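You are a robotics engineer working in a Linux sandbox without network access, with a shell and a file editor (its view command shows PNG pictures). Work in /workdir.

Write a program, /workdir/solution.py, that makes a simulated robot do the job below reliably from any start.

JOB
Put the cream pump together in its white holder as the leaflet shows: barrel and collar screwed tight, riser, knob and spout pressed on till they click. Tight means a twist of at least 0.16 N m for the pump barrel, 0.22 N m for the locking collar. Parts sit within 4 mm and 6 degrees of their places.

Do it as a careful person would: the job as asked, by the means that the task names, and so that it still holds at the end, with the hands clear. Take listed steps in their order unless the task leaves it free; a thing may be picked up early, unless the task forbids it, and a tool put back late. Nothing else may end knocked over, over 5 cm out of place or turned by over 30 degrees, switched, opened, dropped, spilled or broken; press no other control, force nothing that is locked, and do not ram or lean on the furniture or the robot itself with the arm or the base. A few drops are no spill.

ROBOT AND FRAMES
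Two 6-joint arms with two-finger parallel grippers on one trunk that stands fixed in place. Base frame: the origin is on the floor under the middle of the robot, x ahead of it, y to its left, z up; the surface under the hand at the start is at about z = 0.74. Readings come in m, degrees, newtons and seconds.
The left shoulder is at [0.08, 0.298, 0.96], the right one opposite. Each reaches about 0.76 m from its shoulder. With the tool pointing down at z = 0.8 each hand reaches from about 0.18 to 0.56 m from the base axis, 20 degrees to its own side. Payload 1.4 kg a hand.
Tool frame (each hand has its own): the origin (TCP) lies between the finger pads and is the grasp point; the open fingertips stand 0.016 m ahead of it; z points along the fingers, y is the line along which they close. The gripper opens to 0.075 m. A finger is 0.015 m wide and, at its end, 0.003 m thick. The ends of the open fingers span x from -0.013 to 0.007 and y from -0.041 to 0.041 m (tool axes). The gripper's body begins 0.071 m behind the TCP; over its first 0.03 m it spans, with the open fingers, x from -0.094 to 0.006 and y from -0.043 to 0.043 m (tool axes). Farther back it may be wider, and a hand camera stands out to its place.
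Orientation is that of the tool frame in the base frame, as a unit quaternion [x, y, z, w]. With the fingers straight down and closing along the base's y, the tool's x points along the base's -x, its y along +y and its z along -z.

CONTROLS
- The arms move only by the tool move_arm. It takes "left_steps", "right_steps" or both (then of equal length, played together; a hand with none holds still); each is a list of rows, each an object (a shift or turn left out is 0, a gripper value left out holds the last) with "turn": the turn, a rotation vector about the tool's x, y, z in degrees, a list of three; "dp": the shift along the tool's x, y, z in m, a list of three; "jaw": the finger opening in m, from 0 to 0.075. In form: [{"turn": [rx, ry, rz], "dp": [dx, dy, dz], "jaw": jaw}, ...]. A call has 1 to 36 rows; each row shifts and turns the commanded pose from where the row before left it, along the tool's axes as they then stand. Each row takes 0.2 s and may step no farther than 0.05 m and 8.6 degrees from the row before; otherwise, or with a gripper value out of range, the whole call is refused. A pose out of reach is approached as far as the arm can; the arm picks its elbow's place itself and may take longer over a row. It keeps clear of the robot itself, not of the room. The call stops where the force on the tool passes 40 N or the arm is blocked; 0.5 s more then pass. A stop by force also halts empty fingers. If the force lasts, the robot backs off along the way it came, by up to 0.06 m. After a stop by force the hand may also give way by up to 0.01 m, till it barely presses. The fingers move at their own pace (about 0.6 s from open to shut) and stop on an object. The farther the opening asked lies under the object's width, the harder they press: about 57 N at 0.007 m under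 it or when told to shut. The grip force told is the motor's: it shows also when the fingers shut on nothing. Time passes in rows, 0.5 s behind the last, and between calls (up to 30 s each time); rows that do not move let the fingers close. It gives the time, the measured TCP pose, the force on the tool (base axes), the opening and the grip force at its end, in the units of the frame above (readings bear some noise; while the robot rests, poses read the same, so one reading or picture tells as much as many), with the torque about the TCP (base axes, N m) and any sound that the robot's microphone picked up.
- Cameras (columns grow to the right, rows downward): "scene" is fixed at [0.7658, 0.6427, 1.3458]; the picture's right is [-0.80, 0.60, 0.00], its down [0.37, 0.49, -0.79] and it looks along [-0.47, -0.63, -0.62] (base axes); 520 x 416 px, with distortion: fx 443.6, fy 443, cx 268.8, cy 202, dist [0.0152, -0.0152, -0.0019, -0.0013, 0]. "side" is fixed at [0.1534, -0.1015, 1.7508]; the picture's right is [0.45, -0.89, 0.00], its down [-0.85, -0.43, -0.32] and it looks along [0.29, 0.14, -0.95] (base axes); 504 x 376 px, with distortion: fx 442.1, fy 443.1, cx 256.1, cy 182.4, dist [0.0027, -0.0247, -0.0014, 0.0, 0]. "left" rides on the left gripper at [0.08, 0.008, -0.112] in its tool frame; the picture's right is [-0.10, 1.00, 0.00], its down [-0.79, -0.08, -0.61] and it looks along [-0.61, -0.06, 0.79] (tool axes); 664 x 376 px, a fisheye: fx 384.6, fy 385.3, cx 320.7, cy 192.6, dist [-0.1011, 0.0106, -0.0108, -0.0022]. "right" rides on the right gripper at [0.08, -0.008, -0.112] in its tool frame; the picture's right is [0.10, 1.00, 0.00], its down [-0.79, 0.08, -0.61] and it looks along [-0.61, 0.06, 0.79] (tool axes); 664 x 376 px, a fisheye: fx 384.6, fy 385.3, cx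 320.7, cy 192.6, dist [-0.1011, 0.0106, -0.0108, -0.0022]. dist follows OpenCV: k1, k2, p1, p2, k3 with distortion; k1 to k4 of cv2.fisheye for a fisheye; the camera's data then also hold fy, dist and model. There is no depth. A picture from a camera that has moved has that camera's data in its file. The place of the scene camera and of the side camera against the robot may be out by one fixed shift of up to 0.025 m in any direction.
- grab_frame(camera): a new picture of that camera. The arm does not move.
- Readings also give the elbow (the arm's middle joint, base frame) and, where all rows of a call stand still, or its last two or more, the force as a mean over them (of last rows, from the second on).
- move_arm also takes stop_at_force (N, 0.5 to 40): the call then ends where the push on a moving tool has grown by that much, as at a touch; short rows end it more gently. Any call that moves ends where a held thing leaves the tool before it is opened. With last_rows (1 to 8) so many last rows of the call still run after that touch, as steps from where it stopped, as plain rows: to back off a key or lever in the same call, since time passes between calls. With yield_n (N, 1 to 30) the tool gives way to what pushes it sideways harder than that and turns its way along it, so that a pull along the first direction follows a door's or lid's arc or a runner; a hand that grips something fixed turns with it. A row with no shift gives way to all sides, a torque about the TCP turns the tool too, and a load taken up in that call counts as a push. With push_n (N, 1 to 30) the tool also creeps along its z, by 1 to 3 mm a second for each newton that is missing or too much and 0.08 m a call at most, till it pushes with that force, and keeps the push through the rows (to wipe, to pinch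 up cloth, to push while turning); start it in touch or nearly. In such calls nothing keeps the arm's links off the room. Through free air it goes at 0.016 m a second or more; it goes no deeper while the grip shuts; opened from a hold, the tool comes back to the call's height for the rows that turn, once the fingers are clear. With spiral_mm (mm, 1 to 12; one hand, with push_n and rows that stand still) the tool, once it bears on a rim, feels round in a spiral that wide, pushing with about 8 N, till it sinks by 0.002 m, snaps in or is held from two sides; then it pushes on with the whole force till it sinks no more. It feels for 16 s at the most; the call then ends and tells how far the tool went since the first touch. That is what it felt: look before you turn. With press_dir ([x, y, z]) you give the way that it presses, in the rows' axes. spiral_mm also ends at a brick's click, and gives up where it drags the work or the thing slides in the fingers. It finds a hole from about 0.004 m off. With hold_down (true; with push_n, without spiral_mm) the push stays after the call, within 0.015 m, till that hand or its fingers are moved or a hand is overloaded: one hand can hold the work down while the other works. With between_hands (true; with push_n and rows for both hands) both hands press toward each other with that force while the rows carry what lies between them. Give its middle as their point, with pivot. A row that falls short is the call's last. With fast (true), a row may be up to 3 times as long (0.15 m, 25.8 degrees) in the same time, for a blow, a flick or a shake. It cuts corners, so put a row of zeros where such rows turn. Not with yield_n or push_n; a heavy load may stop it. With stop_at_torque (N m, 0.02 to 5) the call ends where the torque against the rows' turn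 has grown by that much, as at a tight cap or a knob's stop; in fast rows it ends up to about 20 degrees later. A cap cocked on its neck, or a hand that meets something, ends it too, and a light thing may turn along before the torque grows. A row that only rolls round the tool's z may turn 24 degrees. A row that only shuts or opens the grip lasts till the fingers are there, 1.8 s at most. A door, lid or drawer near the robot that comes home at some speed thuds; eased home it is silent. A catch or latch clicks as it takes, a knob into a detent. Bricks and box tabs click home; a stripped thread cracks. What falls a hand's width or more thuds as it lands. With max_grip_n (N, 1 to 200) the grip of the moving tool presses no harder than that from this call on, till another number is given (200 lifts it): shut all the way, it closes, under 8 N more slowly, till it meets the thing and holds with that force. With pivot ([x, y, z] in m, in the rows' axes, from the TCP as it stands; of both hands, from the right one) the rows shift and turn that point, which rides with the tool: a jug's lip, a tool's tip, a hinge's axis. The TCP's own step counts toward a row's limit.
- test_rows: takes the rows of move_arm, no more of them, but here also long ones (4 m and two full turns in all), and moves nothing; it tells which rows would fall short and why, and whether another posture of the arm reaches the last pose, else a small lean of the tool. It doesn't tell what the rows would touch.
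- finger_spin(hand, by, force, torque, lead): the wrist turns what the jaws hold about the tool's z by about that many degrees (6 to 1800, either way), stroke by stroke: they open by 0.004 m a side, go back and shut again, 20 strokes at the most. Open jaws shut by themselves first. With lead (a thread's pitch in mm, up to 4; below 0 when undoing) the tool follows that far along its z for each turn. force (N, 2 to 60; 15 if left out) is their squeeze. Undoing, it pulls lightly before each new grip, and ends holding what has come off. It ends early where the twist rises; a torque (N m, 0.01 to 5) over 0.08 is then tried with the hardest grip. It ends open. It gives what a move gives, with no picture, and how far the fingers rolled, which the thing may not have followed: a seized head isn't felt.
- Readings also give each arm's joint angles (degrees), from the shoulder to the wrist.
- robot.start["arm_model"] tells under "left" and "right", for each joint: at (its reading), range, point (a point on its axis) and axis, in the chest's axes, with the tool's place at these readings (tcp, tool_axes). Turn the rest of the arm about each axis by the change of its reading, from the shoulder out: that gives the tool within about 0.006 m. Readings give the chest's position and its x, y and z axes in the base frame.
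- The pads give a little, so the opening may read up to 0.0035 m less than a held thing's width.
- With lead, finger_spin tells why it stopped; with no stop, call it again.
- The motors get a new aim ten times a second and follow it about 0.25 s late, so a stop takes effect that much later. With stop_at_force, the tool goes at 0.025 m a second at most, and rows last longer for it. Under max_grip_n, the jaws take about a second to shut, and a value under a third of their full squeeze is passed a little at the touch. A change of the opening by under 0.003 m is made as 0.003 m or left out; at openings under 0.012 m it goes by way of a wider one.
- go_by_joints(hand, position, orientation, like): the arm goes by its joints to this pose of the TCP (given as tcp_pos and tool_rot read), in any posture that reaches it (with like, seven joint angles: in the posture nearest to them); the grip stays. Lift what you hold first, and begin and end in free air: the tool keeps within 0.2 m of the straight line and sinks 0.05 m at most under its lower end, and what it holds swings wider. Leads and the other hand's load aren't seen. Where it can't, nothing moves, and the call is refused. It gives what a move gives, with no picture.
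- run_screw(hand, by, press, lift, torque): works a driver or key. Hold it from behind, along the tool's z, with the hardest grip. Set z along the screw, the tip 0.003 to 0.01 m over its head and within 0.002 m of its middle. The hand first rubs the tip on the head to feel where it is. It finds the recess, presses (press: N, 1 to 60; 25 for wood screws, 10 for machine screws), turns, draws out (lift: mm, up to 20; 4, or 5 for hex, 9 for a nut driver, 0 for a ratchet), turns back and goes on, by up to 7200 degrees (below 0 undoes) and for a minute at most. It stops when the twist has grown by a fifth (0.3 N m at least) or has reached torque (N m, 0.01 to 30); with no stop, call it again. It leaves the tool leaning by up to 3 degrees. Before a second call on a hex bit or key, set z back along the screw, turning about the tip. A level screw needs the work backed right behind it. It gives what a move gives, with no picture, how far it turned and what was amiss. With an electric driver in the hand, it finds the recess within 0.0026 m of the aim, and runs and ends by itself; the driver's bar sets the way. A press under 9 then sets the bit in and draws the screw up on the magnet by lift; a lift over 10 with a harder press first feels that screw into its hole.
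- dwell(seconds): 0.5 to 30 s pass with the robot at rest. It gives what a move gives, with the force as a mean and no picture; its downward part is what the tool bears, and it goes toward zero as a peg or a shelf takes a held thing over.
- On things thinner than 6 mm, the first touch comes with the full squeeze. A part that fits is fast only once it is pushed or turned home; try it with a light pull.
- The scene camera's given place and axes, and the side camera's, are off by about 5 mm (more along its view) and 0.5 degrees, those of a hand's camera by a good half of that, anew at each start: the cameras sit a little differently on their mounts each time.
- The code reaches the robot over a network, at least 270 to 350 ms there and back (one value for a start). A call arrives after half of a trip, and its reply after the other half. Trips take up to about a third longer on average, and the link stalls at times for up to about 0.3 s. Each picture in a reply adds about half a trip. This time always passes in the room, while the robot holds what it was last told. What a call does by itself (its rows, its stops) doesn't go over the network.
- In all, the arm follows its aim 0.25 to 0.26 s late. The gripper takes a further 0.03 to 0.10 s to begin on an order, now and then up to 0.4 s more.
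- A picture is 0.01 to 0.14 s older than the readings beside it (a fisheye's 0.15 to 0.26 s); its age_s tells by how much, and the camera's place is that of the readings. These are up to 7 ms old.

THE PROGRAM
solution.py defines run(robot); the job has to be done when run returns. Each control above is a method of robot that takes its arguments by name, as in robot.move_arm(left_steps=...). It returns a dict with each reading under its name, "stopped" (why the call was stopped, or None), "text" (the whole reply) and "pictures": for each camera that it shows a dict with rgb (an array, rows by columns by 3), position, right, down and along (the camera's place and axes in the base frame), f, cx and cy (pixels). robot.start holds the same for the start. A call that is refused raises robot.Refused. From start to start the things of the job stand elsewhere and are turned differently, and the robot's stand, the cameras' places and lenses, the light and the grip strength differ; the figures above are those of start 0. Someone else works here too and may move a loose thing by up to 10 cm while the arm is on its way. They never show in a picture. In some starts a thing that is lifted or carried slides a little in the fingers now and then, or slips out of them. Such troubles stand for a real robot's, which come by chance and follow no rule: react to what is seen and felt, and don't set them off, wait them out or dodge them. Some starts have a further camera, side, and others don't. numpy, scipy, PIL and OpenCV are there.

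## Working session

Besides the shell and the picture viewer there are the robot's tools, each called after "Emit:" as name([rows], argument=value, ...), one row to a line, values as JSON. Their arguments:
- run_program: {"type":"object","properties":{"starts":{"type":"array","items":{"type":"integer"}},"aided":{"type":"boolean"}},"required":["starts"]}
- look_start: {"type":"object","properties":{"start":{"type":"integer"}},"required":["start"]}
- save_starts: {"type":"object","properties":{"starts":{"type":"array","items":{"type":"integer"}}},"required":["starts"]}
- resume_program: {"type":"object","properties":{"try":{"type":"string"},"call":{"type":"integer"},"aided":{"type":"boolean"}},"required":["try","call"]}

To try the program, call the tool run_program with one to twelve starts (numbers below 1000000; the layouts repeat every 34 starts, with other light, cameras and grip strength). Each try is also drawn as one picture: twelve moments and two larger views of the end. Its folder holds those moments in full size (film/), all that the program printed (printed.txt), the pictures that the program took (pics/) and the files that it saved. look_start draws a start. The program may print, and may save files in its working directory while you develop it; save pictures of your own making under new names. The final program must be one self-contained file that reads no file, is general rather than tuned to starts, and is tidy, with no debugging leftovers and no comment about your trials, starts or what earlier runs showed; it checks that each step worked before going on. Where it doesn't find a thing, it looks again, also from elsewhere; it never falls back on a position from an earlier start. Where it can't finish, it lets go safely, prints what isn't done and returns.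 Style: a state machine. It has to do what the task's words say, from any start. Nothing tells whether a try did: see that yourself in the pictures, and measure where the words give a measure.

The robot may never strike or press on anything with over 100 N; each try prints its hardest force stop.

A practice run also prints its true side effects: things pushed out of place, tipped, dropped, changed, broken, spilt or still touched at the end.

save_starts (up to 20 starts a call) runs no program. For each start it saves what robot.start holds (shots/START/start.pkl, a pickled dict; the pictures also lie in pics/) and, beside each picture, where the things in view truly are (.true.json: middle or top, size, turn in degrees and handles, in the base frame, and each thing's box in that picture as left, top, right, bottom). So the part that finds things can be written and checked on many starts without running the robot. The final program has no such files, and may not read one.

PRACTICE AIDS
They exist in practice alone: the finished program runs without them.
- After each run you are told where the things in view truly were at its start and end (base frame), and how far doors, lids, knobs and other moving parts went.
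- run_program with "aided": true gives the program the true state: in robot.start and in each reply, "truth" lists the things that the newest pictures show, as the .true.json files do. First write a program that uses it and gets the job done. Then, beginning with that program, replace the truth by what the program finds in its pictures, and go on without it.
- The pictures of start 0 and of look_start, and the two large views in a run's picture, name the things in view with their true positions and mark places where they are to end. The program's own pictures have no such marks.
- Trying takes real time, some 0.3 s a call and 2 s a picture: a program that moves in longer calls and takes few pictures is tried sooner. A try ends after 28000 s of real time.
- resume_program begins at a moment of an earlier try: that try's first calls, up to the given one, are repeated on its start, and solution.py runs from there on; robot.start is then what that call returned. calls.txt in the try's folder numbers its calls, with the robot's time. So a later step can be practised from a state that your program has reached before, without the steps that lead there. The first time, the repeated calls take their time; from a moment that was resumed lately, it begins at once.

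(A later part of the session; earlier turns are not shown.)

```bash
cd /workdir && cat src/80_job.py src/72_join.py
```

```text
# ---------------------------------------------------------------------------------------------
# The state machine. Each state is a method that returns the next one.
# ---------------------------------------------------------------------------------------------

class Job:
    PATIENCE = 8        # setbacks in one step
    LEGS = 12           # times that a part is set down on the way, in one step

    def __init__(self, robot):
        self.fitter, self.troubles = Fitter(robot), (Setback, robot.Refused, ValueError, cv2.error)
        self.world, self.things = self.fitter.world, self.fitter.things
        self.steps = list(STEPS)
        self.surveys = self.setbacks = self.legs = 0
        self.arm, self.thing, self.carry = self.fitter.arms["left"], None, None
        self.engaged = self.fastened = False

    @property
    def step(self):
        return self.steps[0]

    def run(self):
        state = self.start
        while state:
            try:
                state = state()
            except self.troubles as trouble:
                print(f"Setback: {trouble}.")
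                self.setbacks += 1
                self.arm.hand.mishaps += (self.arm.hand.posture(),)
                state = self.recover if self.setbacks <= self.PATIENCE else self.finish

    def start(self):
        self.fitter.calibrate()
        return self.survey

    def survey(self):
        """Finds all things, and looks once more from elsewhere if one is missing."""
        for _ in range(2):
            self.fitter.survey(variety=min(self.surveys, 1))
            self.surveys += 1
            if all(thing.known for thing in self.things.values()):
                break
        return self.plan

    def plan(self):
        """Chooses what to pick up next and where to bring it."""
        holder, part = self.things["holder"], self.things[self.step.part]
        for thing in (holder, self.things["left board"]):
            if not thing.known:
                raise Setback(f"the {thing.name} is not to be seen")
        if not part.known:      # it is not on the table, so it may be in the pump
            self.thing, self.fastened, part.known = part, self.step.means == "weight", True
            part.missed_at.clear()
            return self.check
        self.fitter.refresh()
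        self.thing, self.carry = choose_carry(self.world, self.step, self.fitter.seat_of(self.step))
        self.arm = self.fitter.arms[self.carry.hand.name]
        self.legs += not self.carry.to_seat
        return self.fetch if self.legs <= self.LEGS else self.finish

    def fetch(self):
        if not self.fitter.approach(self.arm, self.thing, self.carry.grasp):
            self.legs += 1
            return self.plan
        self.fitter.pick(self.arm, self.thing, self.carry.grasp)
        return self.hand_over if self.carry.relay else self.insert if self.carry.to_seat else self.shift

    def hand_over(self):
        self.fitter.bring(self.arm, self.carry.goal)
        self.arm, (self.carry, to_table) = self.arm.partner, self.carry.relay
        self.arm.origin = to_table.goal
        self.fitter.take_from_partner(self.arm, self.carry.grasp)
        return self.insert

    def shift(self):
        """Sets a part down elsewhere, to get it out of the way or to take it anew."""
        self.fitter.set_down(self.arm, self.carry.goal)
        return self.plan

    def insert(self):
        self.fitter.bring(self.arm, self.carry.goal @ shifted(z=(self.step.clear + 18) * MM))
        return self.enter

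    def enter(self):
        for attempt in range(3):
            self.fitter.offer(self.arm, self.step, attempt)
            self.arm.clicked = False
            if self.fitter.lower(self.arm, self.step) or self.arm.clicked:
                return self.fasten
            self.fitter.withdraw(self.arm, self.step)
        raise Setback(f"the {self.step.part} does not go in")

    def fasten(self):
        self.engaged = True
        if self.step.means == "screw" and not self.fitter.screw(self.arm, self.step):
            return self.lift_out
        if self.step.means == "press":
            self.fitter.press(self.arm, self.step)
        self.fastened = True
        return self.check

    def lift_out(self):
        """A part that spins freely has missed its thread, and has to go in anew."""
        print(f"The {self.step.part} has missed its thread.")
        self.legs += 3
        if self.legs > self.LEGS:
            return self.finish
        self.fitter.withdraw(self.arm, self.step)
        self.engaged = False
        return self.enter

    def check(self):
        """Lets go, and looks whether the part sits where it belongs."""
        step, thing, fastened = self.step, self.thing, self.fastened
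        if self.arm.load:
            self.arm.release(self.things[step.base])
        in_sight = self.fitter.measure(self.arm, step)
        self.engaged = self.fastened = False
        felt = fastened and step.means != "weight"
        if fastened and self.fitter.seated(step) if in_sight else felt:
            return self.advance
        sideways, _, angle = self.fitter.misfit(step)
        if not in_sight:
            thing.lose()
        elif felt or step.means != "weight" and sideways < 3.5 * MM and angle < 8 * DEG:
            return self.regrip
        thing.attach(None)
        raise Setback(f"the {step.part} is not on its seat")

    def regrip(self):
        """Takes a part that is in but not fast where it stands."""
        self.legs += 1
        if self.legs > self.LEGS:
            return self.finish
        hand, grasp = Planner(self.world, self.thing).in_place(self.step)
        self.arm, self.engaged = self.fitter.arms[hand.name], True
        if not self.fitter.approach(self.arm, self.thing, grasp):
            return self.regrip
        self.fitter.grip(self.arm, self.thing, grasp)
        self.arm.clicked = False
        return self.fasten

    def advance(self):
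        print(f"The {self.step.part} is in place.")
        self.fitter.built.append(self.steps.pop(0))
        self.setbacks = self.legs = 0
        for hand in self.world.hands.values():
            hand.mishaps = ()
        return self.plan if self.steps else self.finish

    def recover(self):
        if self.engaged and self.thing.known:
            return self.check
        self.engaged = self.fastened = False
        self.free_hands()
        return self.survey

    def free_hands(self):
        for arm in self.fitter.arms.values():
            if arm.load and self.engaged:
                arm.release(self.things[self.step.base])
            elif arm.load:
                self.fitter.set_down(arm, arm.origin)
            arm.back_off()

    def finish(self):
        """Leaves the hands empty and clear, and tells how far the job has got."""
        for _ in range(3):
            try:
                self.free_hands()
                self.fitter.park()
                break
            except self.troubles as trouble:
                print(f"Setback: {trouble}.")
        left = ", ".join(step.part for step in self.steps)
        print(f"Not done: {left}." if left else "The pump is together.")


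def run(robot):
    Job(robot).run()


# ---------------------------------------------------------------------------------------------
# Skills: fitting a part into the pump.
# ---------------------------------------------------------------------------------------------

PITCH = 3 * MM
MOST_TURNED = 4.5 * 360 * DEG       # the threads are three turns long
HOVER = 8 * MM  # over the highest point that a part could touch
TIGHT = 0.7     # N m as read, which includes up to 0.2 N m of the joints' friction
SPIRAL_ANGLES = np.sqrt(np.arange(48) * 4 * np.pi)
SPIRAL = np.array([carry(turned(EZ, angle), EX * angle * 0.19 * MM) for angle in SPIRAL_ANGLES])
NEARBY = np.mgrid[-16:17, -16:17, 0:1].reshape(3, -1).T * 0.25 * MM


def swung(tool, point, angle):
    return about(point, turned(EZ, angle)) @ tool


def gleam(picture, centre, radius):
    """How much brighter than its surroundings a ring about this point is, in grey levels."""
    grey = np.float32(patch_of(picture, centre, 24)[0]).mean(-1)
    bright = cv2.morphologyEx(grey, cv2.MORPH_TOPHAT, cv2.getStructuringElement(cv2.MORPH_ELLIPSE, (9, 9)))
    ring = 24 + (NEARBY[:, None] / MM + radius * round_about(1, 0.3))[..., :2]
    return np.median(sample(bright, ring), 1).max()


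class Fitter(Handler):
    def __init__(self, robot):
        super().__init__(robot)
        self.built = []

    def suppose_seated(self, step, least=(0, 0, 0)):
        """Takes a part to be on its seat to within its play, or to within `least` if that is more."""
        thing, (turn, sideways, height) = self.things[step.part], np.maximum(step.play, least)
        thing.reset(self.things[step.base], step.local)
        thing.doubt((turn, turn, min(turn, 1)), (sideways, sideways, height))

    def refresh(self):
        """Any work on the pump may shift its parts within their play."""
        for step in self.built:
            self.suppose_seated(step)

    def seat_of(self, step):
        """Where the part of a step belongs. A round part may stay turned as it is."""
        thing, seat = self.things[step.part], self.things[step.base].pose() @ step.local
        if thing.parent and thing.shape in SYMMETRIC:
            turn = seat[:3, :3].T @ thing.pose()[:3, :3]
            seat = seat @ turned(EZ, np.arctan2(turn[1, 0] - turn[0, 1], turn[0, 0] + turn[1, 1]))
        return seat

    def offset(self, step):
        """Where the part is, from its seat."""
        return carry(inverse(self.seat_of(step)), self.things[step.part].pose()[:3, 3])

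    def height(self, step):
        return self.offset(step)[2]

    def tipping(self, step):
        """How far its tilt lifts the part's edge. A rim may have tipped it in the fingers."""
        thing = self.things[step.part]
        slope = self.seat_of(step)[:3, 2] @ thing.pose()[:3, :2]
        return (thing.shape.skin[:, :2] @ slope).max()

    def offer(self, arm, step, attempt):
        """Holds the part just over its opening, while the other hand's camera looks on."""
        ring = round_about(0.02, 0.016) * 0.02
        points = carry(self.seat_of(step), np.vstack([ring + EZ * (step.clear + z) * MM for z in (-25, 25)]))
        thing, base = arm.load, self.things[step.base]
        self.look(arm, base, thing)
        across = crosswise(arm.eye(), points)
        if thing.shape is not BALL and self.watch(arm.partner, points, [base, thing], across, 8 * attempt):
            thing.doubt(2 * MM / thing.shape.radius / DEG, 0.5)     # its tilt shows best from the side
            self.look(arm.partner, base, thing)
        self.align(arm, step, step.clear * MM + HOVER)

    def compare(self, arm, step):
        """Looks at the held part and its base. Tells by how much the belief was off."""
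        before, base = self.offset(step), self.things[step.base]
        if self.look(arm, base, arm.load)[1].absent:
            self.check_hold(arm)
        if not arm.partner.parked():
            self.look(arm.partner, base, arm.load)
        return length((self.offset(step) - before)[:2])

    def align(self, arm, step, height):
        """Brings the part to this height over its seat, by sight."""
        def settle():
            place = self.seat_of(step) @ shifted(z=height)
            arm.settle(arm.tool_for(place), point=arm.load.local[:3, 3], tries=3)

        for _ in range(3):
            settle()
            if self.compare(arm, step) < 0.7 * MM:
                break
        settle()

    def withdraw(self, arm, step):
        arm.ease()
        arm.push(EZ * ((step.clear + 15) * MM - self.height(step)), step=8 * MM)
        arm.trim()
        self.check_hold(arm)

    def lower(self, arm, step):
        """Lowers the part, and feels for the opening wherever it is caught on a rim."""
        searches, overshoot = 0, 0 if step.gleam else 3 * MM
        for _ in range(50):
            left = self.height(step) - step.low * MM
            depth = min(6 * MM, max(left, 0) + overshoot)
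            if arm.push(EZ * (arm.strain()[2] - depth), step=3 * MM):
                break
            if self.height(step) < (step.low + 3) * MM:
                if depth < 6 * MM or arm.strain()[2] > 3 * MM:
                    return True
            elif arm.strain()[2] > 4 * MM:
                searches += 1
                if searches > 4 or not (self.feel if step.base == "holder" else self.peck)(arm, step):
                    break
        return False

    def feel(self, arm, step):
        """Slides the part over the rim in a spiral, pressing lightly, till it sinks."""
        rim = self.height(step)
        offset = (self.seat_of(step) - arm.load.pose())[:3, 3] * (1, 1, 0)
        middle = shifted(*(arm.strain() + offset - 3.2 * MM * EZ)) @ arm.command
        for piece in np.array_split(SPIRAL, 8):
            if arm.play([shifted(*shift) @ middle for shift in piece]):
                return False
            if self.height(step) < rim - 1.8 * MM:
                arm.push(arm.strain() * (1, 1, 0))
                return True
        return False

    def peck(self, arm, step):
        """Takes a new look, and then sets the part down on the likeliest spot of the rim that is
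        left, till it sinks. Sliding would rock the pump."""
        touch = arm.hand.reading[2, 3]
        arm.push(EZ * (arm.strain()[2] + 5 * MM))
        self.compare(arm, step)
        tipped = 0.65 * self.tipping(step)
        self.align(arm, step, self.height(step) + tipped)
        rim = self.height(step) + touch + tipped - arm.hand.reading[2, 3]
        odds, bias = np.exp(-0.5 * (length(NEARBY) / (1.5 * MM)) ** 2), 0
        for _ in range(24):
            aim = NEARBY[odds.argmax()]
            place = self.seat_of(step) @ shifted(*(aim - bias + rim * EZ))
            over = arm.hand.reading_at(arm.posture_for(arm.tool_for(place)))
            lifted = shifted(z=over[2, 3] + 5 * MM - arm.command[2, 3]) @ arm.command
            if arm.play([lifted] + [shifted(z=rise * MM) @ over for rise in (5, 2, -1, -3, -5)]):
                return False
            if self.height(step) < rim - 1.5 * MM and arm.strain()[2] < 3 * MM:
                return True
            landed = self.offset(step) * (1, 1, 0)
            odds *= 1 - 0.8 * np.exp(-0.5 * (length(NEARBY - landed) / (0.8 * MM)) ** 2)
            bias += 0.3 * (landed - aim)
        return False

    def free_arc(self, arm, tool, axis):
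        """How far the open hand can turn about an upright through this point, clockwise and back."""
        angles = np.arange(-150, 151, 5) * DEG
        postures = arm.hand.kinematics.solve(np.array([swung(tool, axis, angle) for angle in angles]))
        free = arm.hand.leeway(postures) > 3 * DEG
        terrain = self.world.terrain([arm.load], arm.partner.hand)
        free[free] = terrain.room(arm.hand, postures[free], arm.grasp.opening - 2 * MM) > -1 * MM
        return [sign * 5 * DEG * np.argmin(np.r_[free[30 + sign::sign], False]) for sign in (-1, 1)]

    def grip_anew(self, arm, step, tools):
        """Opens the fingers, swings them back a little above these poses, and shuts them in the last."""
        thing = arm.load
        arm.jaws(arm.grasp.opening - 2 * MM)
        thing.attach(self.things[step.base])
        halted = arm.glide(*(shifted(z=3 * MM) @ tool for tool in tools))
        if halted or length(arm.strain()) > 12 * MM and length(arm.force()) > 12:
            raise Setback(f"the {arm.name} hand met something")
        arm.trim()
        arm.settle(tools[-1], 1 * MM, tries=2)
        if not arm.grasp.holds_at(arm.jaws(SHUT)):
            raise Setback(f"missed the {thing.name}")
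        thing.reset(arm.hand, seen(arm.hand, thing))

    def screw(self, arm, step):
        """Turns the part clockwise about its axis, stroke by stroke. What it clamps may bind on the
        way and comes free when the grip is renewed, so it has to get tight twice at one angle.
        Tells whether the thread took."""
        arm.partner.park()
        seat = self.seat_of(step)
        self.refresh()
        tool, axis, top = arm.tool_for(seat), seat[:3, 3], min(self.height(step), step.low * MM)
        end, start = self.free_arc(arm, shifted(z=top / 2) @ tool, axis)
        if start - end < 20 * DEG:
            raise Setback(f"no room to turn the {step.part}")
        angle, turned_by, torque, hardest, careful, tight_at = 0, 0, 0, 0, 0, -np.inf

        def height():
            return max(top - turned_by / (2 * np.pi) * PITCH, 0)

        def path(first, last, press=0):
            angles = np.linspace(first, last, 2 + int(abs(last - first) / (7 * DEG)))[1:]
            return [shifted(z=height() - press) @ swung(tool, axis, angle) for angle in angles]

        while torque < TIGHT or turned_by - tight_at > 25 * DEG:
            careful = 4 if torque > 0.23 else careful - 1
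            piece = (1.5 if torque > 0.5 else 2.5 if careful > 0 else 7 if height() < 0.2 * MM else 16) * DEG
            if torque >= TIGHT:
                tight_at = turned_by
            if torque >= TIGHT or angle - piece < end:
                arm.glide(*path(angle, angle))
                self.grip_anew(arm, step, path(angle, start))
                angle = start
            if turned_by > MOST_TURNED and hardest < 0.6 * TIGHT:
                arm.glide(*path(angle, 0))
                return False
            if turned_by > MOST_TURNED or arm.glide(*path(angle, angle - piece, 5 * MM)):
                raise Setback(f"the {step.part} does not get tight")
            angle, turned_by, torque = angle - piece, turned_by + piece, arm.torque_about(axis)
            hardest = max(hardest, torque)
        return True

    def press(self, arm, step):
        """Pushes the part down harder and harder till it clicks. The wrist gives way under the
        load and would tip the pump over, so the command is moved against that."""
        hand = arm.hand
        for _ in range(30):
            if arm.clicked or arm.force()[2] > 34 or self.height(step) < -12 * MM:
                break
            place = arm.load.pose()
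            upright = self.seat_of(step) @ shifted(z=self.height(step))
            back = blend(place, upright, 0.7) @ inverse(place) @ hand.pose()
            rates = hand.kinematics.rates(hand.posture())
            give = rates[3:].T @ (hand.pose()[2, :3] * -1.5) / STIFFNESS
            give += np.linalg.solve(rates, to_twist(inverse(hand.pose()) @ back))
            if arm.play([hand.nominal.forward(hand.nominal.solve(arm.command, 0) + give)]):
                break
        if not arm.clicked:
            raise Setback(f"the {step.part} does not click")

    def misfit(self, step):
        """How far the part is off its seat: sideways, in height, and in angle."""
        twist = to_twist(inverse(self.seat_of(step)) @ self.things[step.part].pose())
        return length(twist[3:5]), abs(twist[5]), length(twist[:3])

    def seated(self, step):
        (sideways, height, angle), (turn, _, rise) = self.misfit(step), step.play
        return sideways < 3.5 * MM and height < 3 * max(rise, 1) * MM and angle < max(3 * turn, 5) * DEG

    def measure(self, arm, step):
        """Looks from one side after another where the part that was let go has come to rest, till
        it is seen on its seat. Tells whether it is seen at all."""
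        thing, base = self.things[step.part], self.things[step.base]
        self.refresh()
        self.suppose_seated(step)
        if step.gleam:
            arm.partner.park()
            return self.peers_in(arm, step)
        points, found = thing.landmarks(), None
        for attempt in range(arm.partner.parked(), 4):
            self.suppose_seated(step, (1.5, 1, 3.5))
            if attempt:
                arm.partner.park()
                self.watch(arm, points, [thing], crosswise(arm.eye(), points), 3 * attempt - 3)
            _, fit = self.look(arm if attempt else arm.partner, base, thing)
            if fit.share > GOOD_FIT and thing.height_doubt() < 1.5 * MM:
                found = thing.local
                if self.seated(step):
                    return True
        if found is not None:
            thing.local = found
        return found is not None

    def peers_in(self, arm, step):
        """Looks straight down into the opening for the gleam of the part."""
        thing, (radius, height) = self.things[step.part], step.gleam
        top = EZ * height * MM
        for attempt in range(3):
            points = carry(thing.pose(), top + radius * MM * round_about(1, 1))
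            self.watch(arm, points, [thing], lambda views: 30 * (1 + views[:, 2]), 3 * attempt)
            view = View(self.world, arm.hand, arm.picture())
            self.world.learn(view, self.things[step.base])
            if gleam(view.picture, carry(seen(view.camera, thing), top), radius) > 20:
                return True
        return False
```

```bash
cd /workdir && cat src/60_search.py
```

```text
# ---------------------------------------------------------------------------------------------
# Finding things whose places aren't known, in several views from above.
# ---------------------------------------------------------------------------------------------

UPRIGHT, INVERTED = np.eye(4), turned(EY, np.pi)
ON_SIDE = [turned(EX, 90 * DEG), turned(EX, -90 * DEG)]


def lying(angle=90):
    return turned(EY, angle * DEG)


# How each shape can rest, first as it stands in the pump.
ATTITUDES = {
    HOLDER: [UPRIGHT], LEAFLET: [UPRIGHT], BALL: [UPRIGHT],
    BODY: [UPRIGHT, *ON_SIDE, lying(190)], COVER: [UPRIGHT, INVERTED],
    BARREL: [UPRIGHT, lying(), INVERTED], RISER: [UPRIGHT, lying()], SPRING: [UPRIGHT, lying()],
    PLUNGER: [UPRIGHT, lying(96.5)], COLLAR: [UPRIGHT, INVERTED, lying()],
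    KNOB: [UPRIGHT, INVERTED, lying(77)],
    SPOUT: [UPRIGHT, lying() @ turned(EZ, 7 * DEG), lying(-90) @ turned(EZ, -7 * DEG), INVERTED],
}
COVERING = LEAFLET, CHEST, SCREWS, *GRIPS       # nothing is sought on these
CLEARLY = 1.5                                   # a merit that chance hardly gives
BENCH = np.moveaxis(np.mgrid[0.15:0.83:4 * MM, -0.66:0.6:4 * MM], 0, -1)


def ground_seen(view, spots):
    """Where points of the table fall in a view, and whether the robot leaves them in sight."""
    points = carry(inverse(view.camera.pose()), np.dstack([spots, np.full(spots.shape[:2], TABLE)]))
    pixels = view.picture.project(points)
    visible = view.picture.shows(pixels) & (length(points) < 0.55)
    visible[visible] = ~hidden_by(view.robot, np.zeros(3), points[visible])
    return pixels, visible


def find_boards(views):
    """The rough poses of the two blue boards, the left one first."""
    votes = np.zeros(BENCH.shape[:2], np.float32)
    for view in views:
        pixels, visible = ground_seen(view, BENCH)
        red, _, blue = np.moveaxis(sample(view.picture.rgb, pixels).astype(float), -1, 0)
        votes += visible * np.where(blue > 1.4 * red + 10, 1, -0.5)
    votes, boards = np.clip(votes, -0.5, 1), []
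    around = np.moveaxis(np.mgrid[-40:41, -40:41, 0:1], 0, -1)[:, :, 0] * 4 * MM
    turns = [turned(EZ, yaw * DEG) for yaw in range(-180, 0, 3)]
    stencils = [np.float32(PLATE.distance(around @ turn[:3, :3] - 4 * MM * EZ) < 0) for turn in turns]
    for _ in range(2):
        scores = np.array([cv2.filter2D(votes, -1, stencil / stencil.sum()) for stencil in stencils])
        turn, *spot = np.unravel_index(scores.argmax(), scores.shape)
        if scores.max() > 0.3:
            boards.append(shifted(*BENCH[tuple(spot)], TABLE + 8 * MM) @ turns[turn])
            votes[length(BENCH - BENCH[tuple(spot)]) < 0.14] = -0.5
    return sorted(boards, key=lambda board: -board[1, 3])


class Chart:
    """A view laid flat on the table. For each of several directions it tells where an edge runs
    that no known thing accounts for (above 0), and where none does (below 0)."""
    CELL, SIZE, DIRECTIONS, GRADES = 2 * MM, 440, 8, 120

    def __init__(self, view):
        self.view, self.eye = view, view.camera.pose()[:3, 3]
        ticks = (np.arange(self.SIZE // 2) * 2 + 0.5 - self.SIZE / 2) * self.CELL
        spots = self.eye[:2] + np.dstack(np.meshgrid(ticks, ticks, indexing="ij"))
        pixels, visible = ground_seen(view, spots)
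        self.seen = cv2.resize(cv2.erode(np.float32(visible), None, borderValue=0), None, fx=2, fy=2)
        self.open = self.seen.copy()
        smooth = cv2.GaussianBlur(view.picture.rgb.astype(np.float32), (0, 0), 0.8)
        flat = sample(smooth, cv2.resize(np.float32(pixels), None, fx=4, fy=4))
        down, right = (cv2.Scharr(flat, -1, dx, 1 - dx, scale=1 / 32) for dx in (0, 1))
        dd, dr, rr = (cv2.blur(cv2.transform(a * b, np.full((1, 3), 1 / 3)), (3, 3))
                      for a, b in ((down, down), (down, right), (right, right)))
        faint, layers = 0.8 + 2 * view.picture.slopes[2], []
        for angle in np.arange(self.DIRECTIONS) * np.pi / self.DIRECTIONS:
            cos, sin = float(np.cos(angle)), float(np.sin(angle))
            along = abs(dd * cos ** 2 + dr * (2 * cos * sin) + rr * sin ** 2)
            strength = np.maximum(np.sqrt(abs(dd + rr - along)) - 1.2 * np.sqrt(along), 0) ** 2
            merit = cv2.dilate(strength / (strength + 2 * faint ** 2), np.ones((5, 5)))
            merit = cv2.resize(merit, None, fx=0.5, fy=0.5, interpolation=cv2.INTER_AREA)
            usual = cv2.blur(merit * self.open, (19, 19)) / (cv2.blur(self.open, (19, 19)) + 0.01)
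            layers.append(np.int8(np.rint((merit - np.maximum(usual, 0.3)) * self.open * self.GRADES)))
        self.layers = np.array(layers)
        dd, dr, rr = (cv2.blur(product, (3, 3)) for product in (dd, dr, rr))
        crossed = np.maximum(0.45 * (dd + rr) - 0.55 * np.hypot(dd - rr, 2 * dr), 0)
        glitter = crossed / (crossed + 2 * faint ** 2) * (flat[..., 2] < 1.4 * flat[..., 0] + 10)
        self.glitter = cv2.resize(glitter, None, fx=0.5, fy=0.5, interpolation=cv2.INTER_AREA) * self.open

    def cells(self, x, y, z):
        east, north, up = np.float32(self.eye)
        scale = np.float32((up - TABLE) / self.CELL) / np.maximum(up - z, np.float32(0.01))
        row, column = (np.clip(offset * scale + (self.SIZE + 1) / 2, 0, self.SIZE - 1).astype(np.int32)
                       for offset in (x - east, y - north))
        return row, column

    def account_for(self, shape, place):
        """Takes a known thing's edges out, and all that it hides unless things may lie on it."""
        kept = np.ones(self.open.shape, np.float32)
        for solid in shape.solids if shape in COVERING else ():
            cells = np.stack(self.cells(*carry(place, solid.skin(3 * shape.step)).T)[::-1], 1)
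            cv2.fillConvexPoly(kept, cv2.convexHull(cells), 0)
        self.glitter *= cv2.erode(kept, None)
        points = carry(place, shape.outline(carry(inverse(place), self.eye)).points)
        for row, column in zip(*self.cells(*points.T)):
            cv2.circle(kept, (int(column), int(row)), 1 + round(shape.step / 2 / self.CELL), 0, -1)
        self.layers *= kept > 0
        self.open *= kept

    def edges(self):
        return np.maximum(self.layers.max(0), 0) / np.float32(self.GRADES)

    def sparkle(self):
        """A ball mirrors the room, so it has edges in all directions, and there are none round it."""
        distance = np.hypot(*np.mgrid[-10:11, -10:11]) * self.CELL
        within, near, around = (np.float32(zone / zone.sum()) for zone in
                                (distance < 5.5 * MM, distance < 14 * MM, abs(distance - 15 * MM) < 4.5 * MM))
        return cv2.filter2D(self.glitter, -1, within - near) - 0.6 * cv2.filter2D(self.edges(), -1, around)

    def evidence(self, shape, attitude, yaws, centres):
        """For each of these centres near one another, and each yaw, the sum along the outline."""
        sight = self.eye - centres.mean(0)
        ring = sketches(shape, attitude, min(round(angle_between(sight, EZ) / (12 * DEG)), 4))
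        rows = ring[np.rint((heading(sight) - yaws) / (2 * np.pi) * len(ring)).astype(int) % len(ring)]
        turns = Rotation.from_rotvec(yaws[:, None] * EZ).as_matrix().transpose(0, 2, 1)
        points, ways = rows[..., :3] @ turns, rows[..., 3:6] @ turns
        rays = sight - points
        flat = ways[..., :2] - rays[..., :2] * ways[..., 2:] / rays[..., 2:]
        layer = np.rint(np.arctan2(flat[..., 1], flat[..., 0]) / np.pi * self.DIRECTIONS).astype(np.int32)
        row, column = self.cells(*(np.float32(centres[:, axis, None, None]) + np.float32(points[..., axis])
                                   for axis in range(3)))
        found = self.layers.take((layer % self.DIRECTIONS * self.SIZE + row) * self.SIZE + column)
        weights = rows[..., 6] * np.minimum(length(flat), 1) / self.GRADES
        return np.einsum("cyp,yp->cy", np.float32(found), np.float32(weights))


def resting(shape, attitude):
    """The pose of a shape that rests on z = 0 with its centre over the origin."""
    place = ATTITUDES[shape][attitude] @ shifted(*-shape.centre)
    return shifted(z=-carry(place, shape.skin)[:, 2].min()) @ place


def stands_round(shape, place):
    """Whether a turn about the upright makes no odds to a shape at this pose."""
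    return shape in SYMMETRIC and abs(place[2, 2]) > 0.99


@lru_cache(maxsize=None)
def sketches(shape, attitude, lean):
    """Some points of the outline with their directions and weights, as seen from all round."""
    place, ring = ATTITUDES[shape][attitude] @ shifted(*-shape.centre), []
    for azimuth in range(0, 360, 20 if lean else 360):
        eye = carry(turned(EZ, azimuth * DEG) @ turned(EY, lean * 12 * DEG), 0.35 * EZ)
        outline = shape.outline(carry(inverse(place), eye))
        ways = outline.ways @ place[:3, :3].T
        weights = np.cumsum(np.where(outline.outer, 1, 0.5) * length(np.cross(ways, unit(eye))))
        count = int(np.clip(shape.radius / (1.5 * MM), 16, 80))
        chosen = np.searchsorted(weights, (np.arange(count) + 0.5) / count * weights[-1])
        ring.append(np.c_[carry(place, outline.points[chosen]), ways[chosen],
                          np.full(count, weights[-1] / count * shape.step / (8 * MM))])
    return np.array(ring)


WITHIN, AROUND = (np.vstack([radius * round_about(radius, step)[:, :2] for radius in radii])
                  for radii, step in (((2, 3.5, 4.6), 1.8), ((9, 12), 3.3)))      # a ball, in millimetres


def patch_of(picture, centre, reach):
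    """The picture round a point of the camera's frame, in cells of a millimetre, and their axes."""
    axes, ticks = swing(EZ, unit(centre))[:3, :2], np.arange(-reach, reach + 1) * MM
    return sample(picture.rgb, picture.project(centre + np.dstack(np.meshgrid(ticks, ticks)) @ axes.T)), axes


def ball_likeness(picture, centres):
    """Above 0 at those of these nearby points that look like a ball: mottled by what it mirrors,
    unlike all round it, and not blue."""
    patch, axes = patch_of(picture, centres.mean(0), 32)
    grey, brush = np.float32(patch).mean(-1), cv2.getStructuringElement(cv2.MORPH_ELLIPSE, (5, 5))
    mottle = cv2.morphologyEx(grey, cv2.MORPH_CLOSE, brush) - cv2.morphologyEx(grey, cv2.MORPH_OPEN, brush)
    middles = ((centres - centres.mean(0)) @ axes / MM + 32)[:, None]
    zones = middles + WITHIN, middles + AROUND
    within, around = (np.float32(sample(patch, zone)) for zone in zones)
    faint = (0.08 * around.mean((1, 2))[:, None] + 2) ** 2
    unlike = np.partition(((within[:, :, None] - around[:, None]) ** 2).mean(-1), 3)[..., 3]
    inner, outer = (1 - 2 * faint / (sample(mottle, zone) ** 2 + 2 * faint) for zone in zones)
    blue = within[..., 2] > 1.4 * within[..., 0] + 10
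    return (20 * unlike / (unlike + faint) + 26 * inner - 9 * blue).mean(1) - 18 * outer.mean(1) - 18


def spot_ball(world, views, ball, place, reach):
    """The merit and the pose of the likeliest ball within so many millimetres of a pose."""
    ticks = np.arange(-reach, reach + 1, 1.5) * MM
    spots = carry(place, BALL.centre) + np.array(list(itertools.product(ticks, ticks, [1.5 * MM])))
    scores = []
    for view in views:
        centres = carry(inverse(view.camera.pose()), spots)
        middle = centres.mean(0)
        if (view.picture.shows(view.picture.project(middle), 10) and length(middle) < 0.5
                and not hidden_by(world.screens(view, [ball]), np.zeros(3), middle - 8 * MM * unit(middle))):
            scores.append(ball_likeness(view.picture, centres))
    merits = np.sum(scores, 0) / (len(scores) + 1) if scores else np.full(len(spots), -20.0)
    for other in world.known():
        if other.shape is BALL and other is not ball:
            merits[length(spots - other.centre()) < 12 * MM] = -20
    weights = np.exp(merits / 2) * (length(spots - spots[merits.argmax()]) < 7 * MM)
    return merits.max(), shifted(*weights @ spots / weights.sum() - BALL.centre - 1.5 * MM * EZ)


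def same_place(shape, one, other):
    near = length(carry(one, shape.centre) - carry(other, shape.centre)) < 0.01
    axes = [] if shape is BALL else [2] if shape in SYMMETRIC else [0, 2]
    return near and all(one[:3, axis] @ other[:3, axis] > 0.8 for axis in axes)


class Search:
    """Finds things in kept views, one after the other. What is found can't mislead any more."""

    def __init__(self, world, views):
        self.world, self.views = world, views
        self.charts = [Chart(view) for view in views]
        self.floor, self.free = np.full(BENCH.shape[:2], TABLE), np.ones(BENCH.shape[:2], bool)
        for piece in world.pieces():
            self.account_for(*piece)

    def account_for(self, shape, place):
        for chart in self.charts:
            chart.account_for(shape, place)
        tops = Terrain([(shape, place)], widest=1).floors(BENCH)[..., 0]
        if shape in COVERING:
            self.free &= tops < TABLE + MM
        elif shape in (BOARD, HOLDER):
            self.floor = np.maximum(self.floor, tops)
        if shape is HOLDER:
            self.free &= abs(BENCH[..., 1] - place[1, 3]) < WORKPLACE
            self.free &= BENCH[..., 0] > place[0, 3] - TABLE_EDGE

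    def busy(self, reach):
        """The free spots that have unexplained edges near them in a good part of their views."""
        edges, seen_from, size = 0, 0, (1 + 2 * int(reach / Chart.CELL),) * 2
        for chart in self.charts:
            cells = chart.cells(BENCH[..., 0], BENCH[..., 1], self.floor + 5 * MM)
            near = cv2.blur(chart.edges(), size)[cells]
            edges += np.minimum(near / 0.1, 1)
            seen_from += cv2.blur(chart.open, size)[cells]
        return self.free & (edges > 0.45 * seen_from + 0.2)

    def candidates(self, shape, attitude, busy):
        """The likeliest poses of a shape that rests in this attitude, with their scores."""
        place = resting(shape, attitude)
        reach = length(carry(place, shape.skin)[:, :2]).max()
        steps = 1 if stands_round(shape, place) else int(np.clip(reach / (1.4 * MM), 12, 120))
        yaws = np.arange(steps) * 2 * np.pi / steps
        if shape in (HOLDER, LEAFLET):      # both face the robot
            yaws = yaws[abs(yaws - 1.5 * np.pi) < 30 * DEG]
            busy = busy & (BENCH[..., 0] > 0.2 + reach)
        floor = cv2.blur(np.minimum(self.floor, TABLE + 8 * MM), (1 + 2 * int(reach / (8 * MM)),) * 2)
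        spots = np.dstack([BENCH, floor])[busy]
        centres, scores = spots + carry(place, shape.centre), np.zeros((len(spots), len(yaws)), np.float32)
        tiles = np.argwhere(busy) // 20 @ (1000, 1)
        for tile in (tiles == number for number in np.unique(tiles)):
            for chart in self.charts:
                if shape is LEAFLET or chart.open[chart.cells(*centres[tile].T)].any():
                    scores[tile] += chart.evidence(shape, attitude, yaws, centres[tile])
        found = []
        while len(found) < 6 and scores.max(initial=0) > 0:
            spot, yaw = np.unravel_index(scores.argmax(), scores.shape)
            found.append((scores.max(), shifted(*spots[spot]) @ turned(EZ, yaws[yaw]) @ place))
            near = length(spots - spots[spot]) < max(0.012, 0.4 * reach)
            scores[np.ix_(near, np.cos(yaws - yaws[yaw]) > 0)] = 0
        return found

    def outline_places(self, shape, tried):
        """The likeliest poses of a shape that aren't near those tried."""
        busy = self.busy(np.clip(0.6 * shape.radius, 0.008, 0.04))
        for place in tried:
            busy &= length(BENCH - carry(place, shape.centre)[:2]) > shape.radius
        attitudes = range(len(ATTITUDES[shape]))
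        found = [entry for attitude in attitudes for entry in self.candidates(shape, attitude, busy)]
        found.sort(key=lambda entry: -entry[0])
        return [place for score, place in found[:8] if score > 0.45 * found[0][0]]

    def sparkling_places(self):
        scores, seen_from, places = 0, 1, []
        for chart in self.charts:
            cells = chart.cells(BENCH[..., 0], BENCH[..., 1], self.floor + 8 * MM)
            visible = cv2.erode(chart.seen, np.ones((5, 5)))
            scores, seen_from = scores + (chart.sparkle() * visible)[cells], seen_from + visible[cells]
        scores = scores / seen_from * self.free
        for _ in range(16):
            spot = np.unravel_index(scores.argmax(), scores.shape)
            places.append(shifted(*BENCH[spot], self.floor[spot]))
            scores[length(BENCH - BENCH[spot]) < 0.012] = 0
        return places

    def sights(self, thing, place):
        """Supposes that the thing has about this pose, and gives the views to test that in."""
        thing.reset(None, place)
        beneath = length(BENCH - thing.centre()[:2]) < thing.shape.radius
        edge = thing.shape in GRIPS and np.ptp(self.floor[beneath]) > 0
        tilt = 5 if edge else 0.05 if thing.shape is HOLDER else 0.5
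        thing.doubt((tilt, tilt, 3), (2, 2, 2 if edge else 0.7))
        return [(view, thing) for view in self.views if view.shows(thing)]

    def test(self, thing, place):
        """How much better than by chance the views agree with about this pose, and the pose."""
        if thing.shape is BALL:
            return spot_ball(self.world, self.views, thing, place, 6)
        sights = self.sights(thing, place)
        fits = self.world.fit(sights, 0) if sights else []
        return merit_of(fits), place

    def best_place(self, thing, hints):
        """The likeliest pose of a thing, after its merit. Poses that proved wrong twice are left out."""
        def best_of(places):
            tests = [self.test(thing, place) for place in places]
            return max((test for test in tests
                        if sum(same_place(thing.shape, test[1], old) for old in thing.missed_at) < 2),
                       key=lambda test: test[0], default=(0, None))

        drifts = [chart.view.camera.pose()[:2, 3] - chart.eye[:2] for chart in self.charts]
        drift = shifted(*np.mean(drifts, 0))
        tried = self.sparkling_places() if thing.shape is BALL else self.outline_places(thing.shape, [])
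        best = best_of([*hints, *(drift @ place for place in tried)])
        for _ in range(0 if thing.shape is BALL else 6):        # a long straight edge may fill the list
            if best[0] < CLEARLY and (places := self.outline_places(thing.shape, tried)):
                tried += places
                if (other := best_of(drift @ place for place in places))[0] > CLEARLY:
                    return other
        return best

    def accept(self, thing, place):
        sights, thing.known = self.sights(thing, place), True
        if thing.shape is LEAFLET:          # too rough a model to correct the cameras by
            fit, (view, _) = max(zip(self.world.fit(sights, 0), sights), key=lambda entry: entry[0].support)
            thing.reset(None, view.camera.pose() @ fit.relative)
        elif thing.shape is not BALL:
            self.world.match(sights, 0)
        self.account_for(thing.shape, thing.pose())
        if thing.name in FITTINGS:
            self.account_for(FITTINGS[thing.name], thing.pose())

    def confirm(self, thing):
        """Takes the thing for known if it is still where it was."""
        merit, place = self.test(thing, thing.pose())
        if merit > CLEARLY:
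            self.accept(thing, place)

    def find(self, things, hints=()):
        """Finds things that may be taken for each other, the clearest first."""
        things = [thing for thing in things if not thing.known]
        while things:
            (merit, place), thing = max(((self.best_place(thing, hints), thing) for thing in things),
                                        key=lambda entry: entry[0][0])
            things.remove(thing)
            if merit > 0:
                self.accept(thing, place)


SEARCH_ORDER = (["leaflet"], ["holder"], ["riser"], ["spout"], ["body"], ["cover"], ["collar"], ["knob"],
                ["barrel"], ["spring", "plunger"], ["first ball"], ["second ball"])
RESTS = {"riser": shifted(0, 0.05, 0), "spout": shifted(0.075, 0.075, 0.016)}      # on the right board


def place_views(world, views):
    """Finds the boards, and corrects the cameras' poses by them and by what else stands fixed."""
    places = find_boards(views)
    for name, place in zip(("left board", "right board"), places if len(places) == 2 else ()):
        board = world.things[name]
        if not (board.known and same_place(BOARD, board.pose(), place)):
            board.reset(None, place)
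            board.doubt((0.02, 0.02, 5), (15, 15, 0.05))
            board.known = True
    anchors = [thing for thing in world.known() if thing.shape in (BOARD, HOLDER)]

    def amount(view):
        return sum(len(seen_outline(view.picture, thing.shape, seen(view.camera, thing), view.robot))
                   for thing in anchors)

    for view in sorted(views, key=amount, reverse=True):
        sights = [(view, thing) for thing in anchors if view.shows(thing)]
        if sights:
            world.match(sights, view.wobble())


def take_stock(world, views):
    """Finds all that is loose or unknown in these kept views."""
    loose = [thing for thing in world.loose() if thing.known]
    for thing in loose:
        thing.known = False
    place_views(world, views)
    search, board = Search(world, views), world.things["right board"]
    for thing in loose:
        search.confirm(thing)
    for names in SEARCH_ORDER:
        hints = [board.pose() @ RESTS[name] for name in names if name in RESTS and board.known]
        search.find([world.things[name] for name in names], hints)
```

```bash
cd /workdir && ls runs | tail -12; cat runs/057_start21/notes.txt | cut -c1-170 | tail -90
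```

```text
056_start159
057_start14
057_start15
057_start16
057_start17
057_start18
057_start19
057_start20
057_start21
057_start22
057_start23
replay
293      spout [ 400. -480.  778.] t0 y-89
330      holder [ 386. -151.  748.] t0 y-90
330      left board [329. 130. 744.] t0 y-98
330      right board [ 347. -404.  744.] t0 y-89
330      leaflet [ 669. -200.  871.] t2 y-98
330      body [ 385. -150.  769.] t1 y-90
330      first ball [ 385. -121.  769.] t1 y-90
330      second ball UNKNOWN
330      barrel [411. 233. 769.] t90 y147
330      riser [ 398. -403.  810.] t0 y-89
330      spring [305. -26. 751.] t89 y-9
330      plunger [488.  -7. 777.] t1 y-121
330      cover [ 499. -502.  747.] t4 y81
330      collar [ 251. -218.  750.] t1 y24
330      knob [ 218. -299.  751.] t0 y0
330      spout [ 399. -479.  778.] t1 y-89
330 == plan second ball t=890 cpu=187 mem=310
330   plan second ball [ 385. -186.  764.] t1 y-90 | right cost 1.9 at [0. 0. 7.] tilt 21>20 seat
330 == check second ball t=890 cpu=187 mem=310
331   < watch right True
332     look r body 0.66/90 body [ 385. -150.  769.] t1 y-90
333   < watch right True
334     look r body 0.66/93 body [ 385. -150.  769.] t1 y-90
335   < watch right True
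336     look r body 0.65/78 body [ 385. -150.  769.] t1 y-90
336   < measure False [0. 0. 0. 0. 0. 0.] strain [-0.3 -0.4 -0.2] F [-2.  0.  2.] gap 74.9
336 PRINT Setback: the second ball is not on its seat.
336 == recover second ball t=916 cpu=191 mem=310
336 == survey second ball t=916 cpu=191 mem=310
374      holder [ 386. -151.  748.] t0 y-90
374      left board [329. 130. 744.] t0 y-98
374      right board [ 347. -404.  744.] t0 y-89
374      leaflet [ 669. -200.  871.] t2 y-98
374      body [ 385. -150.  769.] t1 y-90
374      first ball [ 385. -121.  769.] t1 y-90
374      second ball [364. 212. 755.] t0 y0
374      barrel [411. 233. 769.] t89 y151
374      riser [ 398. -403.  811.] t1 y-89
374      spring [305. -26. 751.] t89 y-9
374      plunger [487.  -7. 777.] t0 y-121
374      cover [ 499. -503.  749.] t4 y82
374      collar [ 251. -218.  750.] t1 y24
374      knob [ 217. -298.  750.] t0 y0
374      spout [ 400. -479.  778.] t1 y-90
374 == plan second ball t=1021 cpu=207 mem=311
374   plan second ball [364. 212. 755.] t0 y0 | left cost 3.8 at [0. 0. 7.] tilt 40>40 seat
374 == fetch second ball t=1021 cpu=209 mem=311
376     look l 
379     look l second ball 0.21/9 second ball [367. 215. 755.] t0 y-0
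381     look l second ball 0.32/8 second ball [367. 215. 755.] t0 y0
382   < grip strain [-0.3  0.3  0.3] F [ 1. -2.  2.] gap 12.9 off [-0.2  0.3 -0.   0.   0.  -1.2]
384     look l second ball 0.33/11 [  36.4 -135.7  -13.4    5.2    0.    19.8]
384     NOT SEEN
384 == insert second ball t=1050 cpu=209 mem=311
385   > move_arm None heard: thud
386     look l second ball 0.20/10 [  36.4 -135.7  -13.4    5.2    0.    19.8]
386     NOT SEEN
386 == enter second ball t=1055 cpu=210 mem=311
387     look l body 0.03/75 second ball 0.19/9 [ 0.7  3.3  0.6 21.   4.3 53.8]
391     look l body 0.03/74 second ball 0.20/9 [ 0.7  1.4  1.6 27.5  5.7 51.5]
393     look l body 0.03/74 second ball 0.30/11 [ 1.5  0.8  1.7 29.9  6.8 51.3]
394     look l body 0.02/75 second ball 0.21/10 [ 1.6  0.8  1.7 30.   6.9 51.4]
394   < align None [ 1.6  0.8 -0.  -4.8  7.1 43.4] strain [2.3 1.5 0.3] F [ 1.  9. 12.] gap 12.6
394   < offer None [ 1.6  0.8 -0.  -4.8  7.1 43.4] strain [2.3 1.5 0.3] F [ 1.  9. 12.] gap 12.6
395   > peck [ 2.7 -2.1  0.   8.6  9.9 44.5] strain [  5.3 -10.7   7. ] F [1. 4. 8.] gap 12.3
397     look l body 0.03/65 second ball 0.29/12 [ 0.9 -2.8  0.7 47.4  1.3 52.1]
398 PRINT Setback: the left hand met something.
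398 == recover second ball t=1069 cpu=212 mem=311
399   > move_arm stopped in row 17 (left hand): the force on the tool passed its limit at 69 N (the readings are from after the stop); the commanded pose is now the measu
399 PRINT Setback: the left arm was stopped.
399 == finish second ball t=1073 cpu=212 mem=311
400   > move_arm None stops so far: 1, the hardest at 69 N
401     look l second ball 0.33/11 [  36.4 -135.7  -13.4    5.2    0.    19.8]
401     NOT SEEN
402   > move_arm None stops so far: 1, the hardest at 69 N
403   > move_arm None stops so far: 1, the hardest at 69 N
404   > move_arm None stops so far: 1, the hardest at 69 N
405   > move_arm None stops so far: 1, the hardest at 69 N
406   > move_arm None stops so far: 1, the hardest at 69 N
407   > move_arm None stops so far: 1, the hardest at 69 N
408   > move_arm None stops so far: 1, the hardest at 69 N
409   > move_arm None stops so far: 1, the hardest at 69 N
410   > move_arm None stops so far: 1, the hardest at 69 N
411   > move_arm None stops so far: 1, the hardest at 69 N
412   > move_arm None stops so far: 1, the hardest at 69 N
413   > move_arm None stops so far: 1, the hardest at 69 N
414     look l 
415   > move_arm None stops so far: 1, the hardest at 69 N
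416   > move_arm None stops so far: 1, the hardest at 69 N
416 PRINT Not done: second ball, barrel, riser, spring, plunger, cover, collar, knob, spout.
```

```bash
cd /workdir && cat runs/057_start21/notes.txt | cut -c1-150 | grep -v -E "^ *[0-9]+      (holder|left board|right board|leaflet|riser|spring|plunger|cover|collar|knob|spout|barrel|body) " | head -110; ls runs/057_start21; cat runs/057_start21/result.txt 2>/dev/null | head -30
```

```text
0 == start body t=0 cpu=1 mem=114
4 == survey body t=4 cpu=1 mem=129
44      first ball [226. -38. 747.] t0 y0
44      second ball [469.  65. 747.] t0 y0
44 == plan body t=110 cpu=61 mem=264
44   plan body [587. 113. 760.] t0 y-25 | left cost 2.9 at [35.  0. 33.] tilt 40>40 seat
44 == fetch body t=110 cpu=68 mem=270
46     look l body 0.71/52 body [586. 113. 760.] t0 y-25
49     look l body 0.64/103 body [585. 114. 760.] t0 y-25
51     look l body 0.65/117 body [585. 114. 760.] t1 y-25
52   < grip strain [ 0.5 -0.9  0.5] F [-3.  1.  2.] gap 30.8 off [-0.   0.1 -0.2 -0.7 -0.1  0.6]
54     look l body 0.65/102 [  18.3 -138.7   -6.6   47.     9.2   10.6]
54 == insert body t=154 cpu=70 mem=270
55 DROP body [517. -13. 852.] t2 y-52
57 PRINT Setback: the body slipped out of the fingers.
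57 == recover body t=161 cpu=70 mem=271
58 == survey body t=162 cpu=70 mem=271
96      first ball [227. -38. 747.] t0 y0
96      second ball [435.  39. 747.] t0 y0
96 == plan body t=271 cpu=91 mem=292
96   plan body [483.  47. 765.] t90 y-39 | left cost 6.2 at [35.  0. 33.] tilt 37>60 seat
96 == fetch body t=271 cpu=100 mem=292
98     look l body 0.66/97 body [483.  47. 765.] t91 y-39
101     look l body 0.58/126 body [483.  47. 765.] t91 y-39
104     look l body 0.58/136 body [483.  47. 765.] t90 y-40
105   < grip strain [ 0.5 -0.  -0.1] F [-5.  0.  2.] gap 31.1 off [ 0.2 -0.1  0.4 -0.1 -0.3 -0.4]
107     look l body 0.61/131 [  61.8 -107.4  -34.6   37.9   30.9   11.7]
107 == insert body t=315 cpu=102 mem=292
109     look l body 0.68/115 [  62.2 -107.5  -34.6   37.5   31.    12.4]
109 == enter body t=323 cpu=103 mem=292
110     look l holder 0.58/118 body 0.67/115 [-0.6  0.4 -0.6 -0.6  2.  23.8]
111   < watch right True
112     look r holder 0.61/115 body 0.57/34 [-1.8  0.1  0.8 -4.1 -0.1 23.6]
114     look l holder 0.53/132 body 0.68/97 [ 1.1  0.4  0.2 -0.3  1.9 18. ]
115     look r holder 0.61/115 body 0.61/31 [ 1.   0.4  0.1 -0.5  1.6 18.1]
118     look l holder 0.57/123 body 0.67/94 [ 0.3  0.2 -0.3  1.4 -0.5 16.3]
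119     look r holder 0.61/113 body 0.58/31 [ 0.2  0.2 -0.3  1.1 -0.9 16.5]
122     look l holder 0.55/123 body 0.66/94 [-0.1 -0.2 -0.2  1.4 -0.6 15.8]
123     look r holder 0.62/113 body 0.57/31 [-0.1 -0.2 -0.1  1.1 -1.2 15.9]
124   < align None [-0.  -0.3  0.1  0.1  0.  16.7] strain [ 0.   0.  -0.1] F [ 2. -5. -5.] gap 31.1
124   < offer None [-0.  -0.3  0.1  0.1  0.  16.7] strain [ 0.   0.  -0.1] F [ 2. -5. -5.] gap 31.1
129   < lower True [ 0.1  0.2 -0.2 -0.4 -0.5 -1.2] strain [-0.7  0.2  1.9] F [-2.  2.  1.] gap 31.1
129 == fasten body t=350 cpu=106 mem=292
129 == check body t=350 cpu=106 mem=292
133     look r holder 0.64/111 body 0.59/46 [-0.2 -0.3 -0.3  0.3  0.1  0.6]
133   < measure True [-0.2 -0.3 -0.3  0.3  0.1 -0.4] strain [ 0.3 -0.1  0.7] F [ 0. -1. -2.] gap 42.3
133 == advance body t=354 cpu=107 mem=292
133 PRINT The body is in place.
133 == plan first ball t=354 cpu=107 mem=292
133   plan first ball [227. -38. 747.] t0 y0 | right cost 1.3 at [0. 0. 7.] tilt 10>10 seat
133 == fetch first ball t=354 cpu=109 mem=292
137     look r 
139     look r first ball 0.64/13 first ball [228. -38. 747.] t0 y-0
141     look r first ball 0.53/14 first ball [228. -38. 747.] t0 y0
142   < grip strain [ 0.4 -0.4 -0.1] F [-2. -2.  2.] gap 11.9 off [ 0.  -0.1 -0.  -0.7  0.  -0.2]
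144     look r first ball 0.59/9 [ -0.  169.6   0.   -1.9  -0.1  21.3]
144 == insert first ball t=382 cpu=110 mem=292
145 DROP first ball [ 364. -105.  815.] t1 y-51
147 PRINT Setback: the first ball slipped out of the fingers.
147 == recover first ball t=389 cpu=110 mem=292
147 == survey first ball t=389 cpu=110 mem=292
186      first ball [434.  39. 747.] t0 y0
186      second ball UNKNOWN
223      first ball [434.  40. 747.] t0 y0
223      second ball UNKNOWN
223 == plan first ball t=606 cpu=145 mem=301
223   plan first ball [434.  40. 747.] t0 y0 | right cost 1.9 at [0. 0. 7.] tilt 20>20 seat
223 == fetch first ball t=606 cpu=147 mem=301
225     look r 
227     look r first ball 0.47/14 first ball [434.  39. 748.] t0 y-0
229     look r first ball 0.46/14 first ball [434.  39. 748.] t0 y-0
230   < grip strain [1.2 0.5 0.1] F [-5. -5.  1.] gap 11.9 off [ 0.   0.   0.4 -1.3 -0.  -0.2]
232     look r first ball 0.48/8 [  -0.5 -160.2    0.1    2.6    0.1   20.2]
232 == insert first ball t=638 cpu=148 mem=301
234     look r first ball 0.47/9 [  -0.5 -160.1    0.2    2.9    0.1   20.5]
234 == enter first ball t=644 cpu=149 mem=301
235     look r body 0.56/78 first ball 0.47/9 [ -0.3  -1.  165.  -25.8   0.9  44.9]
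239     look r body 0.54/78 first ball 0.46/9 [  0.4  -0.6 165.3 -30.4   0.9  38.5]
241     look r body 0.54/79 first ball 0.43/9 [  0.1  -0.2 165.3 -30.   -0.4  37.6]
243   < align None [ 0.1  0.  -0.   0.1  0.2 23.9] strain [-0.1  0.1 -0.2] F [-2.  0. -2.] gap 11.9
243   < offer None [ 0.1  0.  -0.   0.1  0.2 23.9] strain [-0.1  0.1 -0.2] F [-2.  0. -2.] gap 11.9
245   < lower True [ 0.2  0.1 -0.  -0.1 -0.1 18.7] strain [ 0.2 -0.3  1.7] F [-1.  0.  2.] gap 11.9
245 == fasten first ball t=657 cpu=150 mem=302
245 == check first ball t=657 cpu=150 mem=302
248   < watch right True
249     look r body 0.58/80 body [ 386. -151.  769.] t0 y-90
249   < measure True [0. 0. 0. 0. 0. 0.] strain [-1.  -0.5 -0.3] F [-1. -2.  2.] gap 74.5
249 == advance first ball t=664 cpu=151 mem=302
249 PRINT The first ball is in place.
249 == plan second ball t=664 cpu=151 mem=302
249   plan second ball [435.  39. 747.] t0 y0 | right cost 1.9 at [0. 0. 7.] tilt 20>20 seat
249 == check second ball t=664 cpu=151 mem=302
250   < watch right True
251     look r body 0.55/125 body [ 385. -151.  769.] t1 y-90
252   < watch right True
253     look r body 0.56/128 body [ 385. -150.  769.] t1 y-90
254   < watch right True
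255     look r body 0.55/126 body [ 385. -150.  769.] t1 y-90
255   < measure False [0. 0. 0. 0. 0. 0.] strain [-0.2 -0.1 -0.2] F [-0.  0.  1.] gap 74.5
255 PRINT Setback: the second ball is not on its seat.
255 == recover second ball t=676 cpu=155 mem=302
255 == survey second ball t=676 cpu=156 mem=302
293      first ball [ 385. -121.  769.] t1 y-90
293      second ball UNKNOWN
330      first ball [ 385. -121.  769.] t1 y-90
330      second ball UNKNOWN
330 == plan second ball t=890 cpu=187 mem=310
330   plan second ball [ 385. -186.  764.] t1 y-90 | right cost 1.9 at [0. 0. 7.] tilt 21>20 seat
330 == check second ball t=890 cpu=187 mem=310
331   < watch right True
calls.txt
fault.txt
film
film.png
log.pkl
notes.txt
pics
printed.txt
solution.py
```

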